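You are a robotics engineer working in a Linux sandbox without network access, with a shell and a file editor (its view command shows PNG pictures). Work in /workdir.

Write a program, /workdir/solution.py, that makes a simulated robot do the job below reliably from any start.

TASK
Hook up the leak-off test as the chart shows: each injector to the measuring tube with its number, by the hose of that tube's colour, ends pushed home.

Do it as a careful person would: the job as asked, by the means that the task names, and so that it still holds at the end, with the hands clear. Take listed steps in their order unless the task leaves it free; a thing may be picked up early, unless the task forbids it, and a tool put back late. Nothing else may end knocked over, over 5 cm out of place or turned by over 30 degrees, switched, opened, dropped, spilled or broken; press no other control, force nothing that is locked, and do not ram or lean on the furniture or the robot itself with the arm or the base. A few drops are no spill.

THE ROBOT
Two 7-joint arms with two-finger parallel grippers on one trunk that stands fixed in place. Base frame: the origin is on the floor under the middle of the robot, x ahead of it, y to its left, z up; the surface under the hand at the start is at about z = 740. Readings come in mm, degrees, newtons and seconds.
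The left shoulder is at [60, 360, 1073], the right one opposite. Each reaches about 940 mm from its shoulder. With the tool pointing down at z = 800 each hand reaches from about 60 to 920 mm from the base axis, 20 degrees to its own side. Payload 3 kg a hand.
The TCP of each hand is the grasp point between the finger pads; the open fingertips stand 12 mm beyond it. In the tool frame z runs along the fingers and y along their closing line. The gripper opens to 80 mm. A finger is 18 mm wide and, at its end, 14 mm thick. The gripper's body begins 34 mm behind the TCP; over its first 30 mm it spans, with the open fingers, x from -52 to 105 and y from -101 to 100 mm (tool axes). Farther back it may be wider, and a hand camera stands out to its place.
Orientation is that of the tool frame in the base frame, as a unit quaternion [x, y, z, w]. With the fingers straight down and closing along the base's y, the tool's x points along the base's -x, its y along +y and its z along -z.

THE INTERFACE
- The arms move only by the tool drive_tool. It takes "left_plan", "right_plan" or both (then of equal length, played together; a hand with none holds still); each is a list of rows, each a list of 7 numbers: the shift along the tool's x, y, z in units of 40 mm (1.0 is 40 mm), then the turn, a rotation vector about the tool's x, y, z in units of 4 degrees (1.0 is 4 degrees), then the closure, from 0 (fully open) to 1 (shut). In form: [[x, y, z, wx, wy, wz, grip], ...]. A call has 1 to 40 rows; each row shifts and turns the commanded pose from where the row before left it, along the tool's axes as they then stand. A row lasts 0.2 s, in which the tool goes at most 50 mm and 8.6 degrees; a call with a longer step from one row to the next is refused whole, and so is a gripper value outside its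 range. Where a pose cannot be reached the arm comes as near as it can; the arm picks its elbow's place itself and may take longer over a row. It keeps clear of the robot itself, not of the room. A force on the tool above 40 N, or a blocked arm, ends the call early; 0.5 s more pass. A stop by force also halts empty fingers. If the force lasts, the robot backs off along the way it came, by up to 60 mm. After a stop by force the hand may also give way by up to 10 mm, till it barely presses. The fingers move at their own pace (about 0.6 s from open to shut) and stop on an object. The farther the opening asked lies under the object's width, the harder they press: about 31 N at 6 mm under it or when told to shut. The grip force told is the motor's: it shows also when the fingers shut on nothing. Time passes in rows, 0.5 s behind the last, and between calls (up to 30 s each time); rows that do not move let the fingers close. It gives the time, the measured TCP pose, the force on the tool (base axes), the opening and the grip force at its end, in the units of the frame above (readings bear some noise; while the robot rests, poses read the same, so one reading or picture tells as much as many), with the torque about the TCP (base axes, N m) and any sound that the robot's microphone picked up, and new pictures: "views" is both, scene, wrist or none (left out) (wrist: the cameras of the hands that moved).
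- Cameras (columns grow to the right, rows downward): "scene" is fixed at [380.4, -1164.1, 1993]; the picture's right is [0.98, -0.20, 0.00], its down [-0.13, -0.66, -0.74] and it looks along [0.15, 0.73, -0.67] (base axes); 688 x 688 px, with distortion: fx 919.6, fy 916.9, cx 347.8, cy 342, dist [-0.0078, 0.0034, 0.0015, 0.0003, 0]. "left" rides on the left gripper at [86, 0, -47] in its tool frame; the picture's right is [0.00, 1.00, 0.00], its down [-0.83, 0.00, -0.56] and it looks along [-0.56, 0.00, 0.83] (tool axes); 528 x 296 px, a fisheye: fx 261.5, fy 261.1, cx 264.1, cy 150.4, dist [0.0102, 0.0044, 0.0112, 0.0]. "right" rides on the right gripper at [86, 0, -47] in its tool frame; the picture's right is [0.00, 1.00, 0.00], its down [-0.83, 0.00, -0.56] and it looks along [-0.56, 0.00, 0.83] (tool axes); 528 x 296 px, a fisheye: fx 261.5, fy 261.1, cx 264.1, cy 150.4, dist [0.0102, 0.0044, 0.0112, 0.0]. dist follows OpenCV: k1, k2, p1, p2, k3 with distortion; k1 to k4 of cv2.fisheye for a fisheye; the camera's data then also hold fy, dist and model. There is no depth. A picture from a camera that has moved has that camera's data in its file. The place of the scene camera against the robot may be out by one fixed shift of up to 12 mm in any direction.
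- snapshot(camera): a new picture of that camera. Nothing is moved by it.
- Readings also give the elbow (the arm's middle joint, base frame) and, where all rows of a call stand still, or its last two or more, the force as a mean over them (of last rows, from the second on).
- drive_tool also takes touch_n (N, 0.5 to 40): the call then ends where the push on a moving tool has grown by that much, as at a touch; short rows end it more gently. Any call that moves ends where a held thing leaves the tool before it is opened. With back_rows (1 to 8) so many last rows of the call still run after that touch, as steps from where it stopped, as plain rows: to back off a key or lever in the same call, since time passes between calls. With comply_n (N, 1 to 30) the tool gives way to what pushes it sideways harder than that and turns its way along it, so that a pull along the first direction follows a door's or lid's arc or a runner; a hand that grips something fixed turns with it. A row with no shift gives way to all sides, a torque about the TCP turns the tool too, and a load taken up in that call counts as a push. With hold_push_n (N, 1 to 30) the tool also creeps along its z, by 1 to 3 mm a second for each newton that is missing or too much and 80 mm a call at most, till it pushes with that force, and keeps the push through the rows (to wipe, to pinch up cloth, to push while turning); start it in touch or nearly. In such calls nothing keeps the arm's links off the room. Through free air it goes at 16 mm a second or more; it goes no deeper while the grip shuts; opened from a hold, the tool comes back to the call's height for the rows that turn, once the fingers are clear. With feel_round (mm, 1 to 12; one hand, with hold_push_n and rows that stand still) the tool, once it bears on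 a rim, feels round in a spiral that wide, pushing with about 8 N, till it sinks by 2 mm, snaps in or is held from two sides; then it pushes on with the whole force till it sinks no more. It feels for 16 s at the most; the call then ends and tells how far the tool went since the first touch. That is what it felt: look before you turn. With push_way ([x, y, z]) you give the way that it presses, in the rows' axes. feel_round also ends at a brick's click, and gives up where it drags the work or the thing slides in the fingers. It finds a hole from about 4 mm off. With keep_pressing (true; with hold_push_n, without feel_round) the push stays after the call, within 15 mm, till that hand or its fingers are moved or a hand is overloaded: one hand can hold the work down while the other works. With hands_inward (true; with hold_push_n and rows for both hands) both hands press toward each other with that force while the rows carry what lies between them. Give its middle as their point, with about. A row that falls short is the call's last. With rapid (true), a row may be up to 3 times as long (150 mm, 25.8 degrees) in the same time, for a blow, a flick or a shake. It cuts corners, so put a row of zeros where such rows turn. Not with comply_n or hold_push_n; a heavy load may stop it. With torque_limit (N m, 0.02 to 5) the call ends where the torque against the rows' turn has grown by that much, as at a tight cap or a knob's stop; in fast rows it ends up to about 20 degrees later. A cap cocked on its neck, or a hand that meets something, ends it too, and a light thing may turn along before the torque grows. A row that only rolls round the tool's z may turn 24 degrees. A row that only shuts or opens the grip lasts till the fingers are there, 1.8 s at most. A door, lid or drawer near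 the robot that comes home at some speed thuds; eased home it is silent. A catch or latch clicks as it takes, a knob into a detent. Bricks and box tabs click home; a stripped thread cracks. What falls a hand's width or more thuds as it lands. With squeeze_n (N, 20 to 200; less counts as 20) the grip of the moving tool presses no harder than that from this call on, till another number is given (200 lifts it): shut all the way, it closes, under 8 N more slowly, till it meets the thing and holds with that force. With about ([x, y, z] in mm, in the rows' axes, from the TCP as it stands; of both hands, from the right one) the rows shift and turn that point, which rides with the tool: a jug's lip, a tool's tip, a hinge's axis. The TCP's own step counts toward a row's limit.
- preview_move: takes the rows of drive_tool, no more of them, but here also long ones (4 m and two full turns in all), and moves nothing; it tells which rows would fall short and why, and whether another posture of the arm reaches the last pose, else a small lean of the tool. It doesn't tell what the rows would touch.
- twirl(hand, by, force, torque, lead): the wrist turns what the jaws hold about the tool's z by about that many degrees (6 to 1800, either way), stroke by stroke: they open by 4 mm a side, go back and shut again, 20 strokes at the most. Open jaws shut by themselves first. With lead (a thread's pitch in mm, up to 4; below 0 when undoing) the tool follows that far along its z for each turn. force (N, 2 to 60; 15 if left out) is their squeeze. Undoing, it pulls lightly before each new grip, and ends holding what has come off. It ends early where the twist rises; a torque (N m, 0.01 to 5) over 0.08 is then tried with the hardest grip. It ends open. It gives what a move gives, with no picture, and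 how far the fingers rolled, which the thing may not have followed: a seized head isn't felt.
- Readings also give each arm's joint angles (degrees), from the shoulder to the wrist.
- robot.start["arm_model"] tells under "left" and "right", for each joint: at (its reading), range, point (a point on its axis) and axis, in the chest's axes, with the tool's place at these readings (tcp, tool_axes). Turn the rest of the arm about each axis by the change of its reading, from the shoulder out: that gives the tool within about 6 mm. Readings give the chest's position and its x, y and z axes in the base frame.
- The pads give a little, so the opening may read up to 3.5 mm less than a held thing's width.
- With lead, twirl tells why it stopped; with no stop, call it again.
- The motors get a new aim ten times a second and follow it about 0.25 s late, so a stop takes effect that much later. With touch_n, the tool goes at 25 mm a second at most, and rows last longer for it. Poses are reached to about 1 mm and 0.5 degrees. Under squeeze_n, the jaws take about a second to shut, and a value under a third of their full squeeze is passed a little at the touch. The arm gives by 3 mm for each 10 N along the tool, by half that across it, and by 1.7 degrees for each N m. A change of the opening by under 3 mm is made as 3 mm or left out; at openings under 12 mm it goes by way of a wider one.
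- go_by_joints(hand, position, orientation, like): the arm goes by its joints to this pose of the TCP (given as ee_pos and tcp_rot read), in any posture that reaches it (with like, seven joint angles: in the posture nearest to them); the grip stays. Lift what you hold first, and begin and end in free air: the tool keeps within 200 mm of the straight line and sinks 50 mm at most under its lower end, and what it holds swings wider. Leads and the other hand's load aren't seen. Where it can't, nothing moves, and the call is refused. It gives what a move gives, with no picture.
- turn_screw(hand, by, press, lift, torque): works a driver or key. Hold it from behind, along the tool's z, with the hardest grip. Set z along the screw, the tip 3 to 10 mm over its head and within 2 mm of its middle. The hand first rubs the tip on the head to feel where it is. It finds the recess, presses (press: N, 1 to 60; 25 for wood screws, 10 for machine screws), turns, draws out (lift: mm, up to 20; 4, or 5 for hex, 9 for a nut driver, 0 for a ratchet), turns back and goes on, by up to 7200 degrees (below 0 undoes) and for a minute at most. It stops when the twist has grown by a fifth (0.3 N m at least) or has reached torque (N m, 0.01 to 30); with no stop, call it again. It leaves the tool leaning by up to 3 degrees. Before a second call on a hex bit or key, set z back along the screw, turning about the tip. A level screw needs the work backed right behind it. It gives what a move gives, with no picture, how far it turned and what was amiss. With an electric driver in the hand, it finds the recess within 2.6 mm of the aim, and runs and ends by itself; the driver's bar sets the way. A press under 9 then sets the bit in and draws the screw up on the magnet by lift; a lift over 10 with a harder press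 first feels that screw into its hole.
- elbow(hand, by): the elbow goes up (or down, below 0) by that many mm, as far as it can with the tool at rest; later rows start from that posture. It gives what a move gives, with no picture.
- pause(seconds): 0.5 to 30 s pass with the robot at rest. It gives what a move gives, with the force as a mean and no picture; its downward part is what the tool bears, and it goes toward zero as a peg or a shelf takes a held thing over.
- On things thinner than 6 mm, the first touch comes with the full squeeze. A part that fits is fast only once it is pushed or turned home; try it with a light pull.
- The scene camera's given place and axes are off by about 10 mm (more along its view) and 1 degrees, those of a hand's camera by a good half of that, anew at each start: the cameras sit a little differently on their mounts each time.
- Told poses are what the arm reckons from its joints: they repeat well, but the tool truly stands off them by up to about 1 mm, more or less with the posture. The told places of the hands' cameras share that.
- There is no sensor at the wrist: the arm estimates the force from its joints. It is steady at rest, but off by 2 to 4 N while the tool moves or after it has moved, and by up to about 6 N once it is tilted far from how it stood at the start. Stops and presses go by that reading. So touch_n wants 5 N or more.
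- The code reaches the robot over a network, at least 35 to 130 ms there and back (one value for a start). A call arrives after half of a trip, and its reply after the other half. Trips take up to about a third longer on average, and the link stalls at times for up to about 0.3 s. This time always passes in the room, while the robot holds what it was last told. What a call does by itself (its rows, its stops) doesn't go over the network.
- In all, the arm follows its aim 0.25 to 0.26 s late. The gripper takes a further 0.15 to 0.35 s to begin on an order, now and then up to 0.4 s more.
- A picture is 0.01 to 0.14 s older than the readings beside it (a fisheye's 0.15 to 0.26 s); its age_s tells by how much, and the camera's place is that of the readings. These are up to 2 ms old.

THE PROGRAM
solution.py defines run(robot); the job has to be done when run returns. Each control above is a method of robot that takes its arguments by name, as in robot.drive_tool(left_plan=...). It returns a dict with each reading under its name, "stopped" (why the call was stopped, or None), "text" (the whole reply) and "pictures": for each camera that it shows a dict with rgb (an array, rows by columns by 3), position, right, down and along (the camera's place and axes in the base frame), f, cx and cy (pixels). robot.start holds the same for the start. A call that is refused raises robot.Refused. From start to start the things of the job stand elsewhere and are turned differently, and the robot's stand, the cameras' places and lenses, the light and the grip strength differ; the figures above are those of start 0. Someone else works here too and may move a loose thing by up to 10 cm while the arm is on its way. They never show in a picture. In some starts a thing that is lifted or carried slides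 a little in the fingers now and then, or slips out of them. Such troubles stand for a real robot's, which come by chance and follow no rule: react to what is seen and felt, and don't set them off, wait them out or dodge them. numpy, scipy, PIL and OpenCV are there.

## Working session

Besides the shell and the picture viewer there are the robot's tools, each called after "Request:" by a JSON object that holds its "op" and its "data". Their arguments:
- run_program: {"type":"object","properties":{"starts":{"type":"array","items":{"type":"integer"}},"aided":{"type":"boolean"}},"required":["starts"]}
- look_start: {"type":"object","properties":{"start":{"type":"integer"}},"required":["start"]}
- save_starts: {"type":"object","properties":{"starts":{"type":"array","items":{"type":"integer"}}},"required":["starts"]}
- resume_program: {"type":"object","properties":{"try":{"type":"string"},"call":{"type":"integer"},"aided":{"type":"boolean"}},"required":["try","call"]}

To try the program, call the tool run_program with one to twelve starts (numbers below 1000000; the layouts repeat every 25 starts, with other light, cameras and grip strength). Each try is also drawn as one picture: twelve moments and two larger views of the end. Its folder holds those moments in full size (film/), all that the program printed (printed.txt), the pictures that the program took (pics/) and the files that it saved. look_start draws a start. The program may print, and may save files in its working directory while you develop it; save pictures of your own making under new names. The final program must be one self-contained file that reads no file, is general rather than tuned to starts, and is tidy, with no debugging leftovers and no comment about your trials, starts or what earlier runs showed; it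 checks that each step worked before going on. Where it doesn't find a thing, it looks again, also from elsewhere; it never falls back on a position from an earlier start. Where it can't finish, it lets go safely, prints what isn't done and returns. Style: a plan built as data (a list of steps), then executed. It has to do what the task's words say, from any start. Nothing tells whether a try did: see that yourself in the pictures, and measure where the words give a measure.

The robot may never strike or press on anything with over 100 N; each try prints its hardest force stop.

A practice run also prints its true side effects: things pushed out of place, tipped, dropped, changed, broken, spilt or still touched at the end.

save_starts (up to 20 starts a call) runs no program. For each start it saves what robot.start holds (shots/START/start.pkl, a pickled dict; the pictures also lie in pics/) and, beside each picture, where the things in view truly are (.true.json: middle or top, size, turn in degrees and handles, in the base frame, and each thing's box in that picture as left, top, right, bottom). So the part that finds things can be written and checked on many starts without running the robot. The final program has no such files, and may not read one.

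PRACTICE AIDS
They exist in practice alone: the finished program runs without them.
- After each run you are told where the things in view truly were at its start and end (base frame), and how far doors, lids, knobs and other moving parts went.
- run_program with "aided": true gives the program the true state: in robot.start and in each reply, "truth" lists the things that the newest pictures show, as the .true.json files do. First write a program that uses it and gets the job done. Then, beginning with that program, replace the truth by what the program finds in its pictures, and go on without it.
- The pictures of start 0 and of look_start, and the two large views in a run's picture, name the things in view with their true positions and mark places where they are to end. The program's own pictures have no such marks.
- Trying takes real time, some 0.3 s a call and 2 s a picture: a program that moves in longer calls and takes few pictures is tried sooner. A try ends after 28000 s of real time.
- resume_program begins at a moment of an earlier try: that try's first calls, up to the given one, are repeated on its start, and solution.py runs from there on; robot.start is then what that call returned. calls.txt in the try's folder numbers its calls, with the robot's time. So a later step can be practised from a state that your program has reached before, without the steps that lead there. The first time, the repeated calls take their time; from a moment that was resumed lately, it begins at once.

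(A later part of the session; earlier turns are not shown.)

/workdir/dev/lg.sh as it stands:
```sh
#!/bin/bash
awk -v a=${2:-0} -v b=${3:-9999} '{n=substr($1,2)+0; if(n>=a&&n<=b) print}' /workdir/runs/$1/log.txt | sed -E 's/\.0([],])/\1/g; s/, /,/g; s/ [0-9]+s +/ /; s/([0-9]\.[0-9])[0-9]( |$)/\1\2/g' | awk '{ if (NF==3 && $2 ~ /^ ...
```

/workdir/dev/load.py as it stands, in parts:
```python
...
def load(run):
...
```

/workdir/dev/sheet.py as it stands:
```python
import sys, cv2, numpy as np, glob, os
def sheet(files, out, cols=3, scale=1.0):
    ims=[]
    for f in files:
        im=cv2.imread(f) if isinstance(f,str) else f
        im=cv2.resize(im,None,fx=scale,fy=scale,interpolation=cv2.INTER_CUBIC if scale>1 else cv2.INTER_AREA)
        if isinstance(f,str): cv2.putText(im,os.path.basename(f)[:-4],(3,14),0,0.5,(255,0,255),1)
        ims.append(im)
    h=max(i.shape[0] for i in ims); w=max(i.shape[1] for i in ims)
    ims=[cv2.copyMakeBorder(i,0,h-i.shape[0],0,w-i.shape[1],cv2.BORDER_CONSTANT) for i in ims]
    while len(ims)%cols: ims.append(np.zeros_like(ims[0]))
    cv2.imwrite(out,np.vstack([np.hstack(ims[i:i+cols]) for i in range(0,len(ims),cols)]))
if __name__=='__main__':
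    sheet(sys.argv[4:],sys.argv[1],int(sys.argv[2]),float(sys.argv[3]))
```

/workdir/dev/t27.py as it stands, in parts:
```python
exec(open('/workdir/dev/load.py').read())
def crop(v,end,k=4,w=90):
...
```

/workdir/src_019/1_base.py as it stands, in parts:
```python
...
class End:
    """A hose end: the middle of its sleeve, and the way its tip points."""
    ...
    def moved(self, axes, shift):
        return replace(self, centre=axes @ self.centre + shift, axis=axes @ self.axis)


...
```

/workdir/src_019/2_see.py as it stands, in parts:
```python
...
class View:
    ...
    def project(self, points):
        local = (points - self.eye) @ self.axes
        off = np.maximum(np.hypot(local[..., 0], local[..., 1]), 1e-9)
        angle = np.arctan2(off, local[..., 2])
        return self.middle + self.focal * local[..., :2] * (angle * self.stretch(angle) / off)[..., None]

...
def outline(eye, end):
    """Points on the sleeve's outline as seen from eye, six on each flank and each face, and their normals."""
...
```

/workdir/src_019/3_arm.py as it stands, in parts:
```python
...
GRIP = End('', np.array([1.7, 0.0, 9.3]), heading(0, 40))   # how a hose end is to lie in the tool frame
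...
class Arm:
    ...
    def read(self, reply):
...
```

Request:
{"op": "run_program", "data": {"starts": [0,3,9,13,16,22], "aided": true}}

```text
start 0: the program ran to its end; ended at 526 s after 343 calls; force stops 1, the hardest at 40 N; side effects: lo hose blue a is still touched; lo hose blue b is still touched; picture: runs/020_start0/film.png
truly, at the start (base frame, mm): red hose middle [492.0, -168.0, 743.0]; red hose end middle [493.0, -17.0, 747.0], turned 10.0 degrees; red hose end middle [543.0, -26.0, 747.0], turned 162.0 degrees; blue hose middle [663.0, 346.0, 743.0]; blue hose end middle [614.0, 203.0, 747.0], turned 8.0 degrees; blue hose end middle [663.0, 195.0, 747.0], turned 107.0 degrees; yellow hose middle [600.0, 170.0, 743.0]; yellow hose end middle [594.0, 43.0, 747.0], turned 18.0 degrees; yellow hose end middle [639.0, 22.0, 747.0], turned 151.0 degrees; green hose middle [692.0, -234.0, 743.0]; green hose end middle [637.0, -97.0, 747.0], turned -167.0 degrees; green hose end middle [684.0, -81.0, 747.0], turned 24.0 degrees
truly, at the end (base frame, mm): red hose middle [782.0, -54.0, 912.0]; red hose end middle [729.0, -67.0, 874.0], turned 90.0 degrees; red hose end middle [750.0, 47.0, 880.0], turned 34.0 degrees; blue hose middle [633.0, 55.0, 915.0]; blue hose end middle [619.0, 190.0, 1024.0], turned 15.0 degrees; blue hose end middle [685.0, -109.0, 873.0], turned 90.0 degrees; yellow hose middle [600.0, 170.0, 743.0]; yellow hose end middle [594.0, 43.0, 747.0], turned 9.0 degrees; yellow hose end middle [639.0, 22.0, 747.0], turned 151.0 degrees; green hose middle [692.0, -234.0, 743.0]; green hose end middle [637.0, -97.0, 747.0], turned -167.0 degrees; green hose end middle [684.0, -81.0, 747.0], turned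 24.0 degrees; hose chart middle [995.0, -43.0, 873.0], turned -81.0 degrees
Setback: #308 the end did not snap into injector 2
ine 390, in held_offset
    offsets, clarity = np.reshape(edges(view, replace(end, centre=end.centre + shift), width), (2, 4, -1))
                                  ~~~~~^^^^^^^^^^^^^^^^^^^^^^^^^^^^^^^^^^^^^^^^^^^^^^^^^^^^^^
  File "solution.py", line 357, in edges
    for image in (view.smooth, view.paint[end.colour], view.open))
                               ~~~~~~~~~~^^^^^^^^^^^^
KeyError: ''

calls 343 pics 75 sim 525.7 real 877

start 3: the program ran to its end; ended at 586 s after 394 calls; force stops 0; side effects: lo hose blue b is still touched; picture: runs/020_start3/film.png
truly, at the start (base frame, mm): red hose middle [550.0, -240.0, 743.0]; red hose end middle [561.0, -89.0, 747.0], turned 6.0 degrees; red hose end middle [610.0, -101.0, 747.0], turned 158.0 degrees; blue hose middle [713.0, 69.0, 743.0]; blue hose end middle [681.0, -70.0, 747.0], turned 148.0 degrees; blue hose end middle [729.0, -86.0, 747.0], turned 142.0 degrees; yellow hose middle [502.0, 200.0, 733.0]; yellow hose end middle [554.0, 58.0, 747.0], turned -146.0 degrees; yellow hose end middle [597.0, 85.0, 747.0], turned -148.0 degrees; green hose middle [656.0, -329.0, 743.0]; green hose end middle [678.0, -180.0, 747.0], turned 152.0 degrees; green hose end middle [725.0, -195.0, 747.0], turned -10.0 degrees
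truly, at the end (base frame, mm): red hose middle [765.0, -69.0, 858.0]; red hose end middle [780.0, -167.0, 874.0], turned 83.0 degrees; red hose end middle [800.0, -52.0, 878.0], turned 36.0 degrees; blue hose middle [625.0, -2.0, 1221.0]; blue hose end middle [624.0, -9.0, 951.0], turned 170.0 degrees; blue hose end middle [614.0, -67.0, 1400.0], turned 180.0 degrees; yellow hose middle [502.0, 200.0, 733.0]; yellow hose end middle [554.0, 58.0, 747.0], turned -146.0 degrees; yellow hose end middle [597.0, 85.0, 747.0], turned -148.0 degrees; green hose middle [656.0, -329.0, 743.0]; green hose end middle [678.0, -180.0, 747.0], turned 152.0 degrees; green hose end middle [725.0, -195.0, 747.0], turned -10.0 degrees
Setback: #119 the end did not snap into tube 1
Setback: #143 no dangling end of the red hose is seen
Setback: #313 the dangling blue end was missed
Setback: #339 the dangling blue end was missed
Setback: #367 the dangling blue end was missed
Setback: #394 the dangling blue end was missed
ENOUGH
calls 394 pics 106 sim 586.2 real 989

start 9: the program ran to its end; ended at 692 s after 477 calls; force stops 0; side effects: lo hose yellow a is still touched; lo hose yellow b is still touched; picture: runs/020_start9/film.png
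truly, at the start (base frame, mm): red hose middle [526.0, -57.0, 744.0]; red hose end middle [507.0, 95.0, 747.0], turned 0.0 degrees; red hose end middle [556.0, 88.0, 747.0], turned -4.0 degrees; blue hose middle [625.0, 406.0, 743.0]; blue hose end middle [584.0, 261.0, 747.0], turned 161.0 degrees; blue hose end middle [633.0, 255.0, 747.0], turned 92.0 degrees; yellow hose middle [459.0, 315.0, 736.0]; yellow hose end middle [487.0, 166.0, 747.0], turned -157.0 degrees; yellow hose end middle [534.0, 185.0, 747.0], turned -157.0 degrees; green hose middle [594.0, -98.0, 744.0]; green hose end middle [615.0, 49.0, 747.0], turned 161.0 degrees; green hose end middle [665.0, 38.0, 747.0], turned 148.0 degrees
truly, at the end (base frame, mm): red hose middle [680.0, 77.0, 831.0]; red hose end middle [750.0, 148.0, 879.0], turned -144.0 degrees; red hose end middle [730.0, 33.0, 874.0], turned -90.0 degrees; blue hose middle [683.0, 106.0, 830.0]; blue hose end middle [751.0, 212.0, 879.0], turned -42.0 degrees; blue hose end middle [730.0, -9.0, 876.0], turned -100.0 degrees; yellow hose middle [602.0, 117.0, 913.0]; yellow hose end middle [688.0, -50.0, 874.0], turned -91.0 degrees; yellow hose end middle [619.0, 249.0, 1021.0], turned 93.0 degrees; green hose middle [571.0, -91.0, 743.0]; green hose end middle [595.0, 54.0, 747.0], turned -4.0 degrees; green hose end middle [665.0, 37.0, 747.0], turned -10.0 degrees; hose chart middle [932.0, 129.0, 873.0], turned -98.0 degrees
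Setback: #231 the dangling blue end was missed
Setback: #415 the end did not snap into injector 3
Setback: #449 the dangling yellow end was missed
ine 390, in held_offset
    offsets, clarity = np.reshape(edges(view, replace(end, centre=end.centre + shift), width), (2, 4, -1))
                                  ~~~~~^^^^^^^^^^^^^^^^^^^^^^^^^^^^^^^^^^^^^^^^^^^^^^^^^^^^^^
  File "solution.py", line 357, in edges
    for image in (view.smooth, view.paint[end.colour], view.open))
                               ~~~~~~~~~~^^^^^^^^^^^^
KeyError: ''

calls 477 pics 118 sim 691.4 real 1184

start 13: the program ran to its end; ended at 502 s after 345 calls; force stops 0; side effects: lo hose blue b is still touched; picture: runs/020_start13/film.png
truly, at the start (base frame, mm): red hose middle [635.0, -132.0, 744.0]; red hose end middle [672.0, -26.0, 747.0], turned 57.0 degrees; red hose end middle [721.0, -15.0, 747.0], turned -174.0 degrees; blue hose middle [715.0, 300.0, 746.0]; blue hose end middle [678.0, 164.0, 747.0], turned 30.0 degrees; blue hose end middle [725.0, 147.0, 747.0], turned 155.0 degrees; yellow hose middle [655.0, 264.0, 743.0]; yellow hose end middle [559.0, 147.0, 747.0], turned 107.0 degrees; yellow hose end middle [602.0, 122.0, 747.0], turned 144.0 degrees; green hose middle [504.0, -221.0, 738.0]; green hose end middle [556.0, -79.0, 747.0], turned -31.0 degrees; green hose end middle [601.0, -107.0, 747.0], turned -28.0 degrees
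truly, at the end (base frame, mm): red hose middle [709.0, -33.0, 829.0]; red hose end middle [800.0, -2.0, 878.0], turned -54.0 degrees; red hose end middle [780.0, -117.0, 874.0], turned 87.0 degrees; blue hose middle [658.0, -19.0, 1218.0]; blue hose end middle [679.0, -34.0, 949.0], turned -149.0 degrees; blue hose end middle [618.0, -68.0, 1402.0], turned 58.0 degrees; yellow hose middle [653.0, 265.0, 743.0]; yellow hose end middle [559.0, 147.0, 747.0], turned 78.0 degrees; yellow hose end middle [602.0, 122.0, 747.0], turned 146.0 degrees; green hose middle [503.0, -224.0, 736.0]; green hose end middle [556.0, -79.0, 747.0], turned -32.0 degrees; green hose end middle [614.0, -122.0, 747.0], turned -39.0 degrees; hose chart middle [989.0, -104.0, 873.0], turned -100.0 degrees
Setback: #76 the dangling red end was missed
Setback: #120 the dangling red end points the wrong way
Setback: #227 the dangling blue end was missed
Setback: #282 the dangling blue end was missed
Setback: #308 the dangling blue end was missed
Setback: #345 the dangling blue end was missed
ENOUGH
calls 345 pics 108 sim 502.2 real 870

start 16: the program ran to its end; ended at 584 s after 396 calls; force stops 0; side effects: lo hose blue a is still touched; lo hose blue b is still touched; picture: runs/020_start16/film.png
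truly, at the start (base frame, mm): red hose middle [622.0, -185.0, 744.0]; red hose end middle [508.0, -88.0, 747.0], turned 22.0 degrees; red hose end middle [550.0, -50.0, 747.0], turned -144.0 degrees; blue hose middle [649.0, 293.0, 743.0]; blue hose end middle [597.0, 152.0, 747.0], turned 157.0 degrees; blue hose end middle [646.0, 142.0, 747.0], turned 88.0 degrees; yellow hose middle [443.0, 187.0, 728.0]; yellow hose end middle [497.0, 47.0, 747.0], turned -146.0 degrees; yellow hose end middle [538.0, 76.0, 747.0], turned -146.0 degrees; green hose middle [585.0, -233.0, 745.0]; green hose end middle [619.0, -83.0, 747.0], turned -37.0 degrees; green hose end middle [692.0, -121.0, 748.0], turned -120.0 degrees
truly, at the end (base frame, mm): red hose middle [688.0, -47.0, 826.0]; red hose end middle [730.0, -117.0, 874.0], turned -110.0 degrees; red hose end middle [750.0, -3.0, 878.0], turned -156.0 degrees; blue hose middle [635.0, 5.0, 909.0]; blue hose end middle [618.0, 139.0, 1020.0], turned 2.0 degrees; blue hose end middle [687.0, -158.0, 874.0], turned 90.0 degrees; yellow hose middle [443.0, 187.0, 728.0]; yellow hose end middle [497.0, 47.0, 747.0], turned -146.0 degrees; yellow hose end middle [538.0, 76.0, 747.0], turned -146.0 degrees; green hose middle [544.0, -278.0, 743.0]; green hose end middle [610.0, -108.0, 747.0], turned 136.0 degrees; green hose end middle [719.0, -332.0, 747.0], turned -89.0 degrees; hose chart middle [948.0, 31.0, 873.0], turned -101.0 degrees
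Setback: #99 the dangling red end points the wrong way
Setback: #254 the dangling blue end was missed
Setback: #280 the dangling blue end was missed
Setback: #358 the end did not snap into injector 2
ine 390, in held_offset
    offsets, clarity = np.reshape(edges(view, replace(end, centre=end.centre + shift), width), (2, 4, -1))
                                  ~~~~~^^^^^^^^^^^^^^^^^^^^^^^^^^^^^^^^^^^^^^^^^^^^^^^^^^^^^^
  File "solution.py", line 357, in edges
    for image in (view.smooth, view.paint[end.colour], view.open))
                               ~~~~~~~~~~^^^^^^^^^^^^
KeyError: ''

calls 396 pics 101 sim 584.3 real 1017

start 22: the program ran to its end; ended at 583 s after 392 calls; force stops 0; side effects: lo hose blue a is still touched; lo hose blue b is still touched; picture: runs/020_start22/film.png
truly, at the start (base frame, mm): red hose middle [621.0, -33.0, 743.0]; red hose end middle [567.0, 108.0, 747.0], turned 32.0 degrees; red hose end middle [616.0, 118.0, 747.0], turned -177.0 degrees; blue hose middle [628.0, 395.0, 745.0]; blue hose end middle [687.0, 258.0, 747.0], turned -149.0 degrees; blue hose end middle [717.0, 274.0, 747.0], turned -147.0 degrees; yellow hose middle [622.0, 410.0, 745.0]; yellow hose end middle [553.0, 274.0, 747.0], turned -18.0 degrees; yellow hose end middle [593.0, 264.0, 747.0], turned 178.0 degrees; green hose middle [749.0, -107.0, 743.0]; green hose end middle [692.0, 19.0, 747.0], turned -152.0 degrees; green hose end middle [734.0, 47.0, 747.0], turned 39.0 degrees
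truly, at the end (base frame, mm): red hose middle [793.0, 119.0, 856.0]; red hose end middle [781.0, 33.0, 875.0], turned 93.0 degrees; red hose end middle [801.0, 147.0, 879.0], turned -48.0 degrees; blue hose middle [639.0, 138.0, 926.0]; blue hose end middle [735.0, -9.0, 873.0], turned 90.0 degrees; blue hose end middle [668.0, 289.0, 1023.0], turned 17.0 degrees; yellow hose middle [649.0, 406.0, 744.0]; yellow hose end middle [585.0, 276.0, 747.0], turned 162.0 degrees; yellow hose end middle [607.0, 263.0, 748.0], turned -106.0 degrees; green hose middle [749.0, -107.0, 743.0]; green hose end middle [734.0, 47.0, 747.0], turned 39.0 degrees; hose chart middle [1028.0, 178.0, 873.0], turned -75.0 degrees
Setback: #77 no dangling end of the red hose is seen
Setback: #302 the end did not snap into injector 2
Setback: #327 no dangling end of the blue hose is seen
Setback: #347 the dangling blue end points the wrong way
Setback: #366 the dangling blue end points the wrong way
ine 390, in held_offset
    offsets, clarity = np.reshape(edges(view, replace(end, centre=end.centre + shift), width), (2, 4, -1))
                                  ~~~~~^^^^^^^^^^^^^^^^^^^^^^^^^^^^^^^^^^^^^^^^^^^^^^^^^^^^^^
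  File "solution.py", line 357, in edges
    for image in (view.smooth, view.paint[end.colour], view.open))
                               ~~~~~~~~~~^^^^^^^^^^^^
KeyError: ''

calls 392 pics 110 sim 583.3 real 1010
```

```bash
cd /workdir && dev/lg.sh 020_start0 0 999 220
```

```text
#32 kit [[[744.3,-129.7,875.1] 0.12] [[750.2,145,865.5] 0.11]] [[2.3,-1.4,-9.2,0.3,0.6,0.2] [2.5,-4.9,-8.2,0.3,0.3,0.6]] [green yellow blue red]
#32 pick red
#35 -> best_hold [-53.3 R P([507,-242,753] 82 0 0) Pc(z742 s0.9 c0.00)]
#42 -> best_hold [-52.9 R P([505,-243,753] 82 0 0) Pc(z742 s1.0 c0.00)]
#47 shut R P([505,-243,753] 82 0 0) z 753.0 F [-0.4,0.9,1.8] o 3.8
#56 ends [v52 v54 v56] [[[598,-55,1083] 1.00] [[610,12,1218] 1.00]] true [[[597,-58,1083] 3] [[610,11,1217] 6]]
#65 ends [v59 v61 v63 v65] [End(r [609.4,11,1216.8] [12,-20,-97] s0.98)] true [[[597,-58,1083] 2] [[609,11,1217] 6]]
#71 gauge L was [0.5,0,0] 0deg now [0.9,0,0] y -0.0 true [1.6,0.2,0.9] tilt 9 grip 31.4 12.9
#71 took L P([609,18,1222] -90 62 7) [-1,2,22,108,68,59,-106]
#82 ends [v78 v80 v82] [[[605,1,951] 1.00] [[603,12,986] 0.55]] true [[[606,0,953] 2]]
#91 ends [v85 v87 v89 v91] [End(r [605.5,0.8,952.5] [4,9,-100] s0.99)] true [[[606,1,952] 2]]
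#97 gauge R was [0.4,0,0.7] 0deg now [2.8,0,0.7] y 1.5 true [2.2,0.9,3.9] tilt 3 grip 30.7 12.5
#97 took R P([607,-6,961] 90 55 -2) [6,22,21,116,74,42,-125]
#97 plug tube 1
#100 gauge R was [2.8,0,0.7] 0deg now [2.3,0,0.7] y 1.1 true [1.1,0.2,4.8] tilt 93 grip 31.4 12.5
#100 aim End(r [3,0,11.3] [76,0,64] s0.99) [0.4,-0.3,0] True
(8.9,11.0)(8.8,15.8)(7.2,6.2)(5.4,8.6)(4.8,12.0)(4.1,16.5)(3.4,21.1)(3.1,24.5)#112 rock 6 2.7 22.6
#113 rock -6 -0.1 16.5
#114 rock 11 -0.0 16.1
#118 seated 1.0
#121 plug injector 1
#124 gauge L was [0.9,0,0] 0deg now [0.6,0,0] y -0.1 true [0.4,-0.2,0.9] tilt 17 grip 30.9 12.9
#124 aim End(r [2.1,0,9.7] [77,0,64] s0.98) [-0.1,-0.1,0.3] True
(8.1,6.9)(8.1,10.7)(8.1,14.7)(8.0,18.2)(8.1,6.7)(8.1,10.4)(8.1,13.9)(8.1,17.8)(8.1,8.7)(8.1,12.2)(8.1,16.1)(8.1,8.4)(8.1,12.2)(8.0,16.4)(5.7,3.2)(5.4,7.0)(5.4,10.8)(5.3,14.2)(5.3,15.8)(5.2,19.2)(4.3,23.9)(3.6,25.4)#156 r
#157 rock -6 2.3 22.0
#158 rock 11 0.9 20.7
#159 !! L ['heard: snap','stopped in row 8 (left hand): the force on the tool passed its limit at 40 N (the readings are from after the stop); the commanded pose is now the measured one']
#159 rock -11 -2.1 -5.7
#163 seated 0.9
#165 elbow l [72] [-32,42,63,123,38,-15,-79]
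#171 [1.0 1.00]
#171 pick blue
#174 -> best_hold [-33.2 L P([641,388,753] 270 0 0) Pc(z742 s0.6 c0.00)]
#176 elbow l [34] [-1,22,13,98,0,85,12]
#182 -> best_hold [-53.0 L P([640,371,753] 270 0 0) Pc(z742 s0.9 c-0.00)]
#187 shut L P([641,370,753] -90 0 0) z 752.6 F [-2.7,-0.8,-1.7] o 3.8
#196 ends [v192 v194 v196] [[[595,82,1044] 1.00]] true [[[614,-15,1275] 13] [[595,82,1045] 3]]
#205 ends [v199 v201 v203 v205] [End(b [594.8,83.2,1043.7] [1,4,-100] s0.95)] true [[[634,1,1272] 10] [[597,82,1045] 2]]
#206 elbow r [27] [7,28,27,81,10,74,-94]
#212 gauge R was [0.4,0,-0.5] 0deg now [-3.3,0,-0.5] y 0.6 true [-0.9,0.9,-1.5] tilt 2 grip 31.3 12.9
#212 took R P([595,77,1050] 90 52 -0) [1,20,36,109,58,37,-101]
#213 elbow r [36] [1,20,36,109,58,37,-101]
#216 elbow l [30] [-7,3,30,80,22,82,-58]
#225 ends [v221 v223 v225] [[[613,20,955] 1.00]] true [[[613,21,956] 13]]
#234 ends [v228 v230 v232 v234] [End(b [613.1,20.8,956.3] [21,-19,-96] s0.97)] true [[[613,21,956] 13]]
#235 elbow l [28] [-4,27,28,95,11,65,-106]
#241 gauge L was [-0.1,0,-0] 0deg now [-4,0,-0] y -0.0 true [0.1,0.3,-0.2] tilt 13 grip 31.0 12.9
#241 took L P([612,27,962] -90 61 12) [-14,25,40,119,78,38,-143]
#241 plug tube 2
#242 elbow l [40] [-5,23,30,118,82,42,-144]
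#243 elbow r [27] [-2,10,27,63,18,92,-53]
#246 gauge R was [-3.3,0,-0.5] 0deg now [-1.5,0,-0.5] y 1.4 true [-1.8,0,-1.5] tilt 94 grip 31.3 12.9
#246 aim End(b [0.9,0,8] [77,0,64] s0.95) [0.1,-0.2,-0] True
(7.7,10.8)(5.7,8.9)(5.2,13.5)(4.0,17.5)(2.1,18.1)(0.3,17.6)#257 seated 0.8
#259 plug injector 2
#262 gauge L was [-4,0,-0] 0deg now [-3.9,0,-0] y -0.1 true [0.5,-0,-0.2] tilt 12 grip 30.9 12.9
#262 aim End(b [-1.3,0,6.8] [76,0,64] s0.97) [-2.8,-2.8,2.9] True
(9.9,8.2)(9.9,11.9)(9.9,15.6)(9.9,10.7)(9.9,14.3)(9.8,17.9)(9.5,10.0)(9.5,14.1)(9.5,18.1)(9.8,10.7)(9.8,14.5)(9.8,18.3)(9.7,13.1)(9.7,16.8)(9.7,6.7)(9.7,10.7)(9.7,14.8)(9.7,18.7)(9.5,10.5)(9.5,14.5)(9.5,18.5)(9.8,8.0)(9.
#308 unplug t2
#313 shut R P([724,-109,882] 180 -40 0) z 881.2 F [-1.3,-2.6,1] o 12.9
#314 !! R ['heard: pop']
#325 ends [v321 v323 v325] [[[611,-3,959] 0.91]] true [[[611,3,962] 32]]
#334 ends [v328 v330 v332 v334] [End(b [610.8,3.3,962.6] [5,-55,-83] s0.87)] true [[[611,3,962] 32]]
#340 gauge L was [-0.6,0,-0.1] 0deg now [-0.5,0,-0.1] y 0.3 true [0.1,0.2,-0.3] tilt 33 grip 31.0 12.5
#340 took L P([610,11,964] -90 84 3) [-4,30,24,115,93,65,-148]
#340 plug tube 2
```

```bash
cd /workdir && grep -h gauge runs/020_start*/log.txt | sed -E 's/\.0([],])/\1/g; s/, /,/g' | cut -c1-170; cat dev/load.py; cat dev/t22.py
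```

```text
#71 108s    gauge L was [0.5,0,0] 0deg now [0.9,0,0] y -0.09 true [1.6,0.2,0.9] tilt 9 grip 31.40 12.90
#97 143s    gauge R was [0.4,0,0.7] 0deg now [2.8,0,0.7] y 1.52 true [2.2,0.9,3.9] tilt 3 grip 30.70 12.50
#100 153s    gauge R was [2.8,0,0.7] 0deg now [2.3,0,0.7] y 1.17 true [1.1,0.2,4.8] tilt 93 grip 31.40 12.50
#124 192s    gauge L was [0.9,0,0] 0deg now [0.6,0,0] y -0.16 true [0.4,-0.2,0.9] tilt 17 grip 30.90 12.90
#212 321s    gauge R was [0.4,0,-0.5] 0deg now [-3.3,0,-0.5] y 0.67 true [-0.9,0.9,-1.5] tilt 2 grip 31.30 12.90
#241 362s    gauge L was [-0.1,0,-0] 0deg now [-4,0,-0] y -0.04 true [0.1,0.3,-0.2] tilt 13 grip 31.00 12.90
#246 374s    gauge R was [-3.3,0,-0.5] 0deg now [-1.5,0,-0.5] y 1.46 true [-1.8,0,-1.5] tilt 94 grip 31.30 12.90
#262 397s    gauge L was [-4,0,-0] 0deg now [-3.9,0,-0] y -0.16 true [0.5,-0,-0.2] tilt 12 grip 30.90 12.90
#340 516s    gauge L was [-0.6,0,-0.1] 0deg now [-0.5,0,-0.1] y 0.33 true [0.1,0.2,-0.3] tilt 33 grip 31.00 12.50
#74 110s    gauge L was [0.1,0,0.3] 0deg now None y -0.89 true [-3.1,-0.4,-0.9] tilt 45 grip 44.60 12.60
#100 150s    gauge L was [-0.3,0,0.2] 0deg now [-0.6,0,0.2] y -0.15 true [-0.3,0.3,1.1] tilt 43 grip 45.10 12.80
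#143 209s    gauge R was [0.9,0,-0] 0deg now [1.1,0,-0] y 0.89 true [0.7,0.7,0.4] tilt 27 grip 45.10 12.40
#146 218s    gauge R was [1.1,0,-0] 0deg now [1.1,0,-0] y 0.82 true [0.3,0.4,0.7] tilt 93 grip 44.50 12.40
#162 243s    gauge L was [-0.6,0,0.2] 0deg now [-0.6,0,0.2] y -0.25 true [-0.9,-0.1,1.3] tilt 7 grip 45.10 12.80
#225 336s    gauge R was [-0,0,0.2] 0deg now None y 0.24 true [-1.2,-0,-1.3] tilt 15 grip 44.80 13.00
#253 376s    gauge R was [-0.6,0,-0.4] 0deg now [-3.6,0,-0.4] y 0.16 true [-1.5,0.2,0.1] tilt 11 grip 45.30 12.60
#280 413s    gauge L was [-0.6,0,0.2] 1deg now None y -0.59 true [-1.2,0.1,0.4] tilt 9 grip 45.30 12.80
#306 450s    gauge L was [-0.8,0,0.7] 0deg now None y 0.53 true [-1.8,0.4,1.1] tilt 13 grip 44.70 12.60
#343 499s    gauge L was [-0.4,0,0.2] 0deg now None y -0.37 true [-1.1,0.4,-1] tilt 10 grip 44.70 12.80
#72 108s    gauge L was [-0.7,0,0] 1deg now [-3.4,0,-0] y -0.18 true [-3.4,0.5,-2.3] tilt 3 grip 36.00 12.80
#122 174s    gauge R was [0.2,0,0.1] 0deg now [0.6,0,0.1] y 0.88 true [0.6,-0.5,0.6] tilt 18 grip 36.30 13.00
#126 185s    gauge R was [0.6,0,0.1] 0deg now [0,0,0.1] y 0.58 true [1.2,-0.4,-0.7] tilt 95 grip 35.90 13.00
#142 209s    gauge L was [-3.4,0,-0] 1deg now [-3.3,0,-0] y 0.31 true [-3.9,0.7,-2.8] tilt 10 grip 36.00 12.80
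#226 324s    gauge R was [-0,0,0.2] 0deg now [-2.7,0,0.2] y 0.97 true [-1.3,0.2,-2.1] tilt 2 grip 35.70 13.00
#252 360s    gauge L was [0.4,0,0.5] -0deg now None y 0.28 true [-1.1,-0.2,1.1] tilt 8 grip 35.90 12.80
#278 398s    gauge L was [-0.3,0,0.8] 0deg now None y 0.49 true [-2.4,-0.2,0.8] tilt 8 grip 36.10 13.00
#304 434s    gauge L was [0.3,0,0.1] -0deg now [-1.6,0,0.1] y 0.43 true [-1.7,0.5,-0.6] tilt 11 grip 35.90 13.00
#307 445s    gauge R was [-2.7,0,0.2] 0deg now [-1.8,0,0.2] y 0.65 true [-0.2,-0,-3.2] tilt 92 grip 35.80 13.00
#324 470s    gauge L was [-1.6,0,0.1] -0deg now [-1.1,0,0.1] y 0.08 true [-1.7,-0.2,-0.3] tilt 20 grip 36.00 12.80
#393 575s    gauge L was [0.1,0,0.4] -0deg now [0.8,0,0.4] y -0.06 true [1.4,0.5,0.5] tilt 30 grip 36.30 13.00
#100 144s    gauge R was [0.9,0,0.3] -0deg now [1.1,0,0.3] y 0.69 true [0.9,0.3,0.5] tilt 2 grip 31.50 12.90
#126 181s    gauge L was [0.6,0,-0.4] 0deg now [0.9,0,-0.4] y 0.96 true [-0,0.1,-0.1] tilt 21 grip 31.70 12.70
#130 191s    gauge R was [1.1,0,0.3] -0deg now [0.9,0,0.3] y 0.92 true [1.2,0.3,0.8] tilt 97 grip 32.00 12.90
#148 220s    gauge L was [0.9,0,-0.4] 0deg now [0.9,0,-0.4] y 1.22 true [-0.2,0.3,-0.3] tilt 4 grip 32.10 12.60
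#208 306s    gauge R was [-0,0,-0.1] -0deg now [-2.9,0,-0.1] y 0.79 true [-1.8,-0,-1.8] tilt 8 grip 32.20 13.00
#234 340s    gauge L was [0.1,0,-0.2] -0deg now [1.7,0,-0.2] y 0.18 true [3.1,-1,5.8] tilt 3 grip 32.50 12.50
#237 349s    gauge R was [-2.9,0,-0.1] -0deg now [-2.4,0,-0.1] y 1.00 true [-1.9,0.5,-1.7] tilt 109 grip 31.70 12.90
#286 418s    gauge L was [1.7,0,-0.2] -0deg now [1.8,0,-0.2] y 0.38 true [3.4,-0.1,6.1] tilt 12 grip 32.30 12.50
#389 574s    gauge L was [-0.3,0,-0.4] -0deg now [-1.1,0,-0.4] y 0.55 true [-0.4,0,-0.6] tilt 36 grip 31.90 13.00
#69 106s    gauge L was [-0.2,0,-0.1] 0deg now [-0.6,0,-0.1] y 0.77 true [-0.6,0.5,-0.1] tilt 8 grip 32.00 12.90
#95 141s    gauge R was [-0.3,0,0.1] -0deg now [2.9,0,0.1] y 0.48 true [2.7,0.4,6.7] tilt 2 grip 31.70 12.60
#98 150s    gauge R was [2.9,0,0.1] -0deg now [3.2,0,0.1] y 0.63 true [2.2,0.3,7.3] tilt 92 grip 31.60 12.60
#172 259s    gauge R was [-0.4,0,0.1] 0deg now [0.3,0,0.1] y 0.72 true [-1.3,-0.2,1] tilt 0 grip 32.00 12.60
#175 269s    gauge R was [0.3,0,0.1] 0deg now [-0.2,0,0.1] y 0.69 true [-1.3,0.3,1.3] tilt 97 grip 31.90 12.60
#193 298s    gauge L was [-0.6,0,-0.1] 0deg now [-0.1,0,-0.1] y 0.53 true [0.3,1.7,0.6] tilt 14 grip 32.30 12.90
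#283 427s    gauge R was [-0.5,0,0.7] 0deg now [-2.1,0,0.7] y 4.02 true [-0.4,-0.1,1.7] tilt 13 grip 32.40 12.90
#311 465s    gauge L was [0.3,0,-0.2] -0deg now None y 1.34 true [-0.4,1.4,-0.2] tilt 12 grip 31.80 12.90
#337 504s    gauge L was [0.1,0,0.7] 0deg now None y 1.19 true [-1.7,1.3,-0.3] tilt 9 grip 32.20 12.90
#365 544s    gauge L was [0.1,0,-0.4] 0deg now None y 0.51 true [-1.4,0.5,-0.7] tilt 10 grip 31.60 12.60
#392 583s    gauge L was [-0.4,0,-0.1] 0deg now None y 1.72 true [-1.8,1,-0.5] tilt 14 grip 32.20 12.90
#72 105s    gauge L was [-0.3,0,0.2] 0deg now [-0.9,0,0.2] y 0.07 true [-2.4,0.4,1.2] tilt 4 grip 28.00 13.00
#98 136s    gauge R was [-0.3,0,-0.5] -0deg now [1.3,0,-0.5] y 1.93 true [-0.8,0.8,5.2] tilt 3 grip 28.40 12.70
#101 146s    gauge R was [1.3,0,-0.5] -0deg now [1.3,0,-0.5] y 1.22 true [-0.2,-0.2,4.1] tilt 87 grip 28.20 13.00
#145 202s    gauge L was [-0.9,0,0.2] 0deg now [-0.8,0,0.2] y 0.62 true [-2.5,1.2,0.3] tilt 15 grip 27.40 13.00
#229 321s    gauge R was [0.4,0,-0.2] -0deg now None y 1.38 true [-2.9,0.6,-2.4] tilt 3 grip 27.70 13.20
#257 359s    gauge R was [0.2,0,0.3] -0deg now [-3,0,0.3] y 1.37 true [-1.5,0.9,0.4] tilt 3 grip 27.90 13.20
#286 396s    gauge L was [0.6,0,0.2] -0deg now [-1.2,0,0.2] y 0.70 true [-1.1,0.9,1.2] tilt 4 grip 28.10 12.70
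#290 406s    gauge R was [-3,0,0.3] -0deg now [-0.5,0,0.3] y 1.51 true [-0.5,-1,-1.8] tilt 94 grip 28.50 13.20
#308 433s    gauge L was [-1.2,0,0.2] -0deg now [-1.2,0,0.2] y 0.65 true [-0.8,0.6,1.5] tilt 5 grip 28.30 12.70
#368 518s    gauge R was [-0.4,0,0.5] -0deg now [-2.4,0,0.5] y 1.36 true [-3,0,-1.6] tilt 3 grip 28.50 13.20
#395 553s    gauge L was [-0.5,0,0.5] 0deg now [-2.1,0,0.5] y 0.68 true [-3,0.5,0.5] tilt 8 grip 28.40 13.00
#398 562s    gauge R was [-2.4,0,0.5] -0deg now [-2.3,0,0.5] y 1.37 true [-1.5,-0.7,-2.7] tilt 92 grip 27.10 13.20
#413 584s    gauge L was [-2.1,0,0.5] 0deg now None y 1.16 true [-3.4,0.7,0.3] tilt 12 grip 27.70 13.00
#447 642s    gauge L was [0,0,-0] 0deg now None y 0.86 true [-3,0.7,1.1] tilt 26 grip 28.10 13.00
#473 679s    gauge L was [-0.1,0,-0.1] 0deg now [-0.6,0,-0.2] y 0.33 true [-2.2,0,-0.2] tilt 25 grip 27.90 13.20
import sys,pickle,json,time; sys.path.insert(0,'/workdir/dev')
from sheet import sheet
import glob
exec('\n\n'.join(open(f).read() for f in sorted(glob.glob('/workdir/src/*.py'))))
import re
def load(run):
    V={}
    for d in pickle.load(open(f'{run}/views.pkl','rb')):
        V[d['n']]=d
    def get(n):
        d=V[n]; pic=dict(d['pic'],rgb=cv2.imread(f'{run}/v{n:03d}.png')[:,:,::-1].copy())
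        v=View(pic,d['hand'],d['mount'],[d['position']+corners(*b)@d['axes'].T for b in finger_boxes(d['opening'])]); v.d=d; v.n=n
        return v
    get.V=V
    line=[l for l in open(f'{run}/log.txt') if ' kit ' in l][-1]
    x=[float(a) for a in re.findall(r'-?\d+\.\d+',line)]
    class R: start=pickle.load(open('/workdir/shots/0/start.pkl','rb'))
    job=Job(R); job.rows=[Row('tube',np.array(x[:3]),x[3]),Row('injector',np.array(x[4:7]),x[7])]; job.number_ports(['green','yellow','blue','red'])
    return get,job
def tends(d,colour):
    T=d['truth'] or []
    hose=[np.array(c) for t in T if t['name']==colour+' hose' for c in t['corners']]; out=[]
    for t in T:
        if t['name']==colour+' hose end':
            c=np.array(t['centre']); h=min(hose,key=lambda p:gap(p,c)) if hose else c+Z
            out.append((c,unit(c-h) if gap(h,c)<30 else None,t['tilt']))
    return out
exec(open('/workdir/dev/t18.py').read().split("if __name__")[0])
def in_hand(view, end):
    for width in (8, 4, 2):
        offsets, clarity = edges(view, end, width)
        left, right, _, front = (offsets * clarity).reshape(4, -1).sum(axis=1) / (clarity.reshape(4, -1).sum(axis=1) + 0.01)
        end = replace(end, centre=end.centre + front * end.axis + (right - left) / 2 * unit(np.cross(end.axis, view.eye - end.centre)))
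    return replace(end,score=likeness(view,end))
ims=[]
for run in RUNS:
    get,job=load('runs/'+run); L=open(f'runs/{run}/log.txt').read().split('\n')
    for i,l in enumerate(L):
        m=re.match(r'#(\d+) \S+ plug (\w+) (\d)',l)
        if m: kind,num=m[2],int(m[3])
        m=re.match(r'#(\d+) \S+\s+true held',l)
        if m:
            v=get(int(m[1])); d=v.d; port=job.ports[kind,num]; v.open[:]=1
            c,a,t=min(tends(d,port.colour),key=lambda e:gap(e[0],d['position']))
            e=in_hand(v,replace(GRIP,colour=port.colour).moved(d['axes'],d['position'])); y=d['axes'][:,1]
            dots=dark_dots(v.rgb); u=v.project(port.mouth); k=np.linalg.norm(dots-u,axis=1).argmin(); r=v.rays(dots[k])
            p=v.eye+r*gap(v.eye,port.mouth); B=np.array([port.inward,np.cross(y,port.inward),y])
            print(run[9:],kind[0]+str(num),'plug-true along,up,y',(B@(e.centre-c)).round(1).tolist(),f's{e.score:.2f} y {(e.centre-d["position"])@y:.1f} | hole',(B@(p-port.mouth)).round(1).tolist())
```

```bash
cd /workdir && cat dev/sheet.py; cat > dev/t28.py <<'E'
exec(open('/workdir/dev/load.py').read())
def cases(runs):
    for run in runs:
        get,job=load('runs/'+run); L=open(f'runs/{run}/log.txt').read().split('\n'); col=None; port=None
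        for l in L:
            m=re.match(r'#(\d+) \S+ pick (\w+)',l)
            if m: col=m[2]
            m=re.match(r'#(\d+) \S+ plug (\w+) (\d)',l)
            if m: port=job.ports[m[2],int(m[3])]
            if ' took ' in l or ' ends ' in l: port=None
            m=re.match(r'#(\d+) \S+\s+gauge (\w) was \[(.*?)\].* true \[(.*?)\]',l)
            if m:
                n=int(m[1]); v=get(n); was=np.array(eval(m[3])); true=np.array(eval(m[4]))
                yield run,n,v,col,was,true,port
B=np.array([GRIP.axis,Y,np.cross(GRIP.axis,Y)])
RUNS=['020_start%d'%s for s in (0,3,9,13,16,22)]
if __name__=='__main__':
    ims=[]
    for run,n,v,col,was,true,port in cases(RUNS):
        if col!='blue' and len(ims)%4: continue
        d=v.d; e=End(col,GRIP.centre+true@B,GRIP.axis).moved(d['axes'],d['position'])
        c=v.project(GRIP.moved(d['axes'],d['position']).centre).astype(int); S=3
        im=cv2.resize(v.rgb[c[1]-55:c[1]+65,c[0]-40:c[0]+40],None,fx=S,fy=S,interpolation=cv2.INTER_CUBIC).copy()
        for p in v.project(outline(v.eye,e)[0]):
            cv2.circle(im,tuple(((p-c+(40,55)+.5)*S).astype(int)),1,(255,0,255),-1)
        cv2.putText(im,f'{run[9:]}#{n}',(2,14),0,.5,(255,255,255),1); ims.append(im)
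    ims=ims[:24]; 
    while len(ims)%6: ims.append(ims[0]*0)
    cv2.imwrite('v/a.png',np.vstack([np.hstack(ims[i:i+6]) for i in range(0,len(ims),6)])[:,:,::-1])
E
python3 dev/t28.py
```

```text
import sys, cv2, numpy as np, glob, os
def sheet(files, out, cols=3, scale=1.0):
    ims=[]
    for f in files:
        im=cv2.imread(f) if isinstance(f,str) else f
        im=cv2.resize(im,None,fx=scale,fy=scale,interpolation=cv2.INTER_CUBIC if scale>1 else cv2.INTER_AREA)
        if isinstance(f,str): cv2.putText(im,os.path.basename(f)[:-4],(3,14),0,0.5,(255,0,255),1)
        ims.append(im)
    h=max(i.shape[0] for i in ims); w=max(i.shape[1] for i in ims)
    ims=[cv2.copyMakeBorder(i,0,h-i.shape[0],0,w-i.shape[1],cv2.BORDER_CONSTANT) for i in ims]
    while len(ims)%cols: ims.append(np.zeros_like(ims[0]))
    cv2.imwrite(out,np.vstack([np.hstack(ims[i:i+cols]) for i in range(0,len(ims),cols)]))
if __name__=='__main__':
    sheet(sys.argv[4:],sys.argv[1],int(sys.argv[2]),float(sys.argv[3]))Traceback (most recent call last):
  File "/workdir/dev/t28.py", line 29, in <module>
    cv2.imwrite('v/a.png',np.vstack([np.hstack(ims[i:i+6]) for i in range(0,len(ims),6)])[:,:,::-1])
                                     ~~~~~~~~~^^^^^^^^^^^^
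    return _nx.concatenate(arrs, 1, dtype=dtype, casting=casting)
           ~~~~~~~~~~~~~~~^^^^^^^^^^^^^^^^^^^^^^^^^^^^^^^^^^^^^^^
ValueError: all the input array dimensions except for the concatenation axis must match exactly, but along dimension 0, the array at index 0 has size 309 and the array at index 1 has size 294
```

View /workdir/v/a.png

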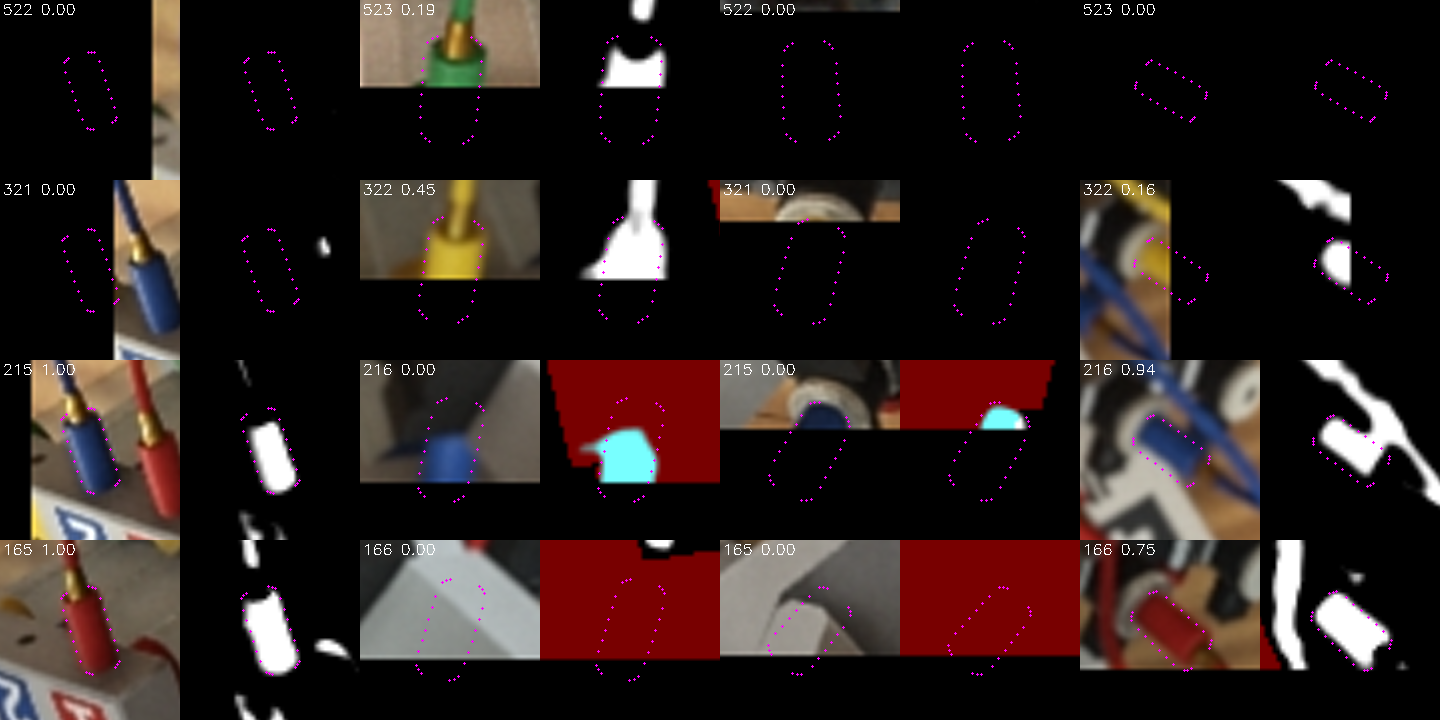

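```bash
cd /workdir && sed -i 's/im=cv2.resize(v.rgb\[c\[1\]-55:c\[1\]+65,c\[0\]-40:c\[0\]+40\]/im=cv2.resize(np.pad(v.rgb,((0,80),(0,0),(0,0)))[c[1]-55:c[1]+65,c[0]-40:c[0]+40]/' dev/t28.py && python3 dev/t28.py
```

```text
(no output)
```

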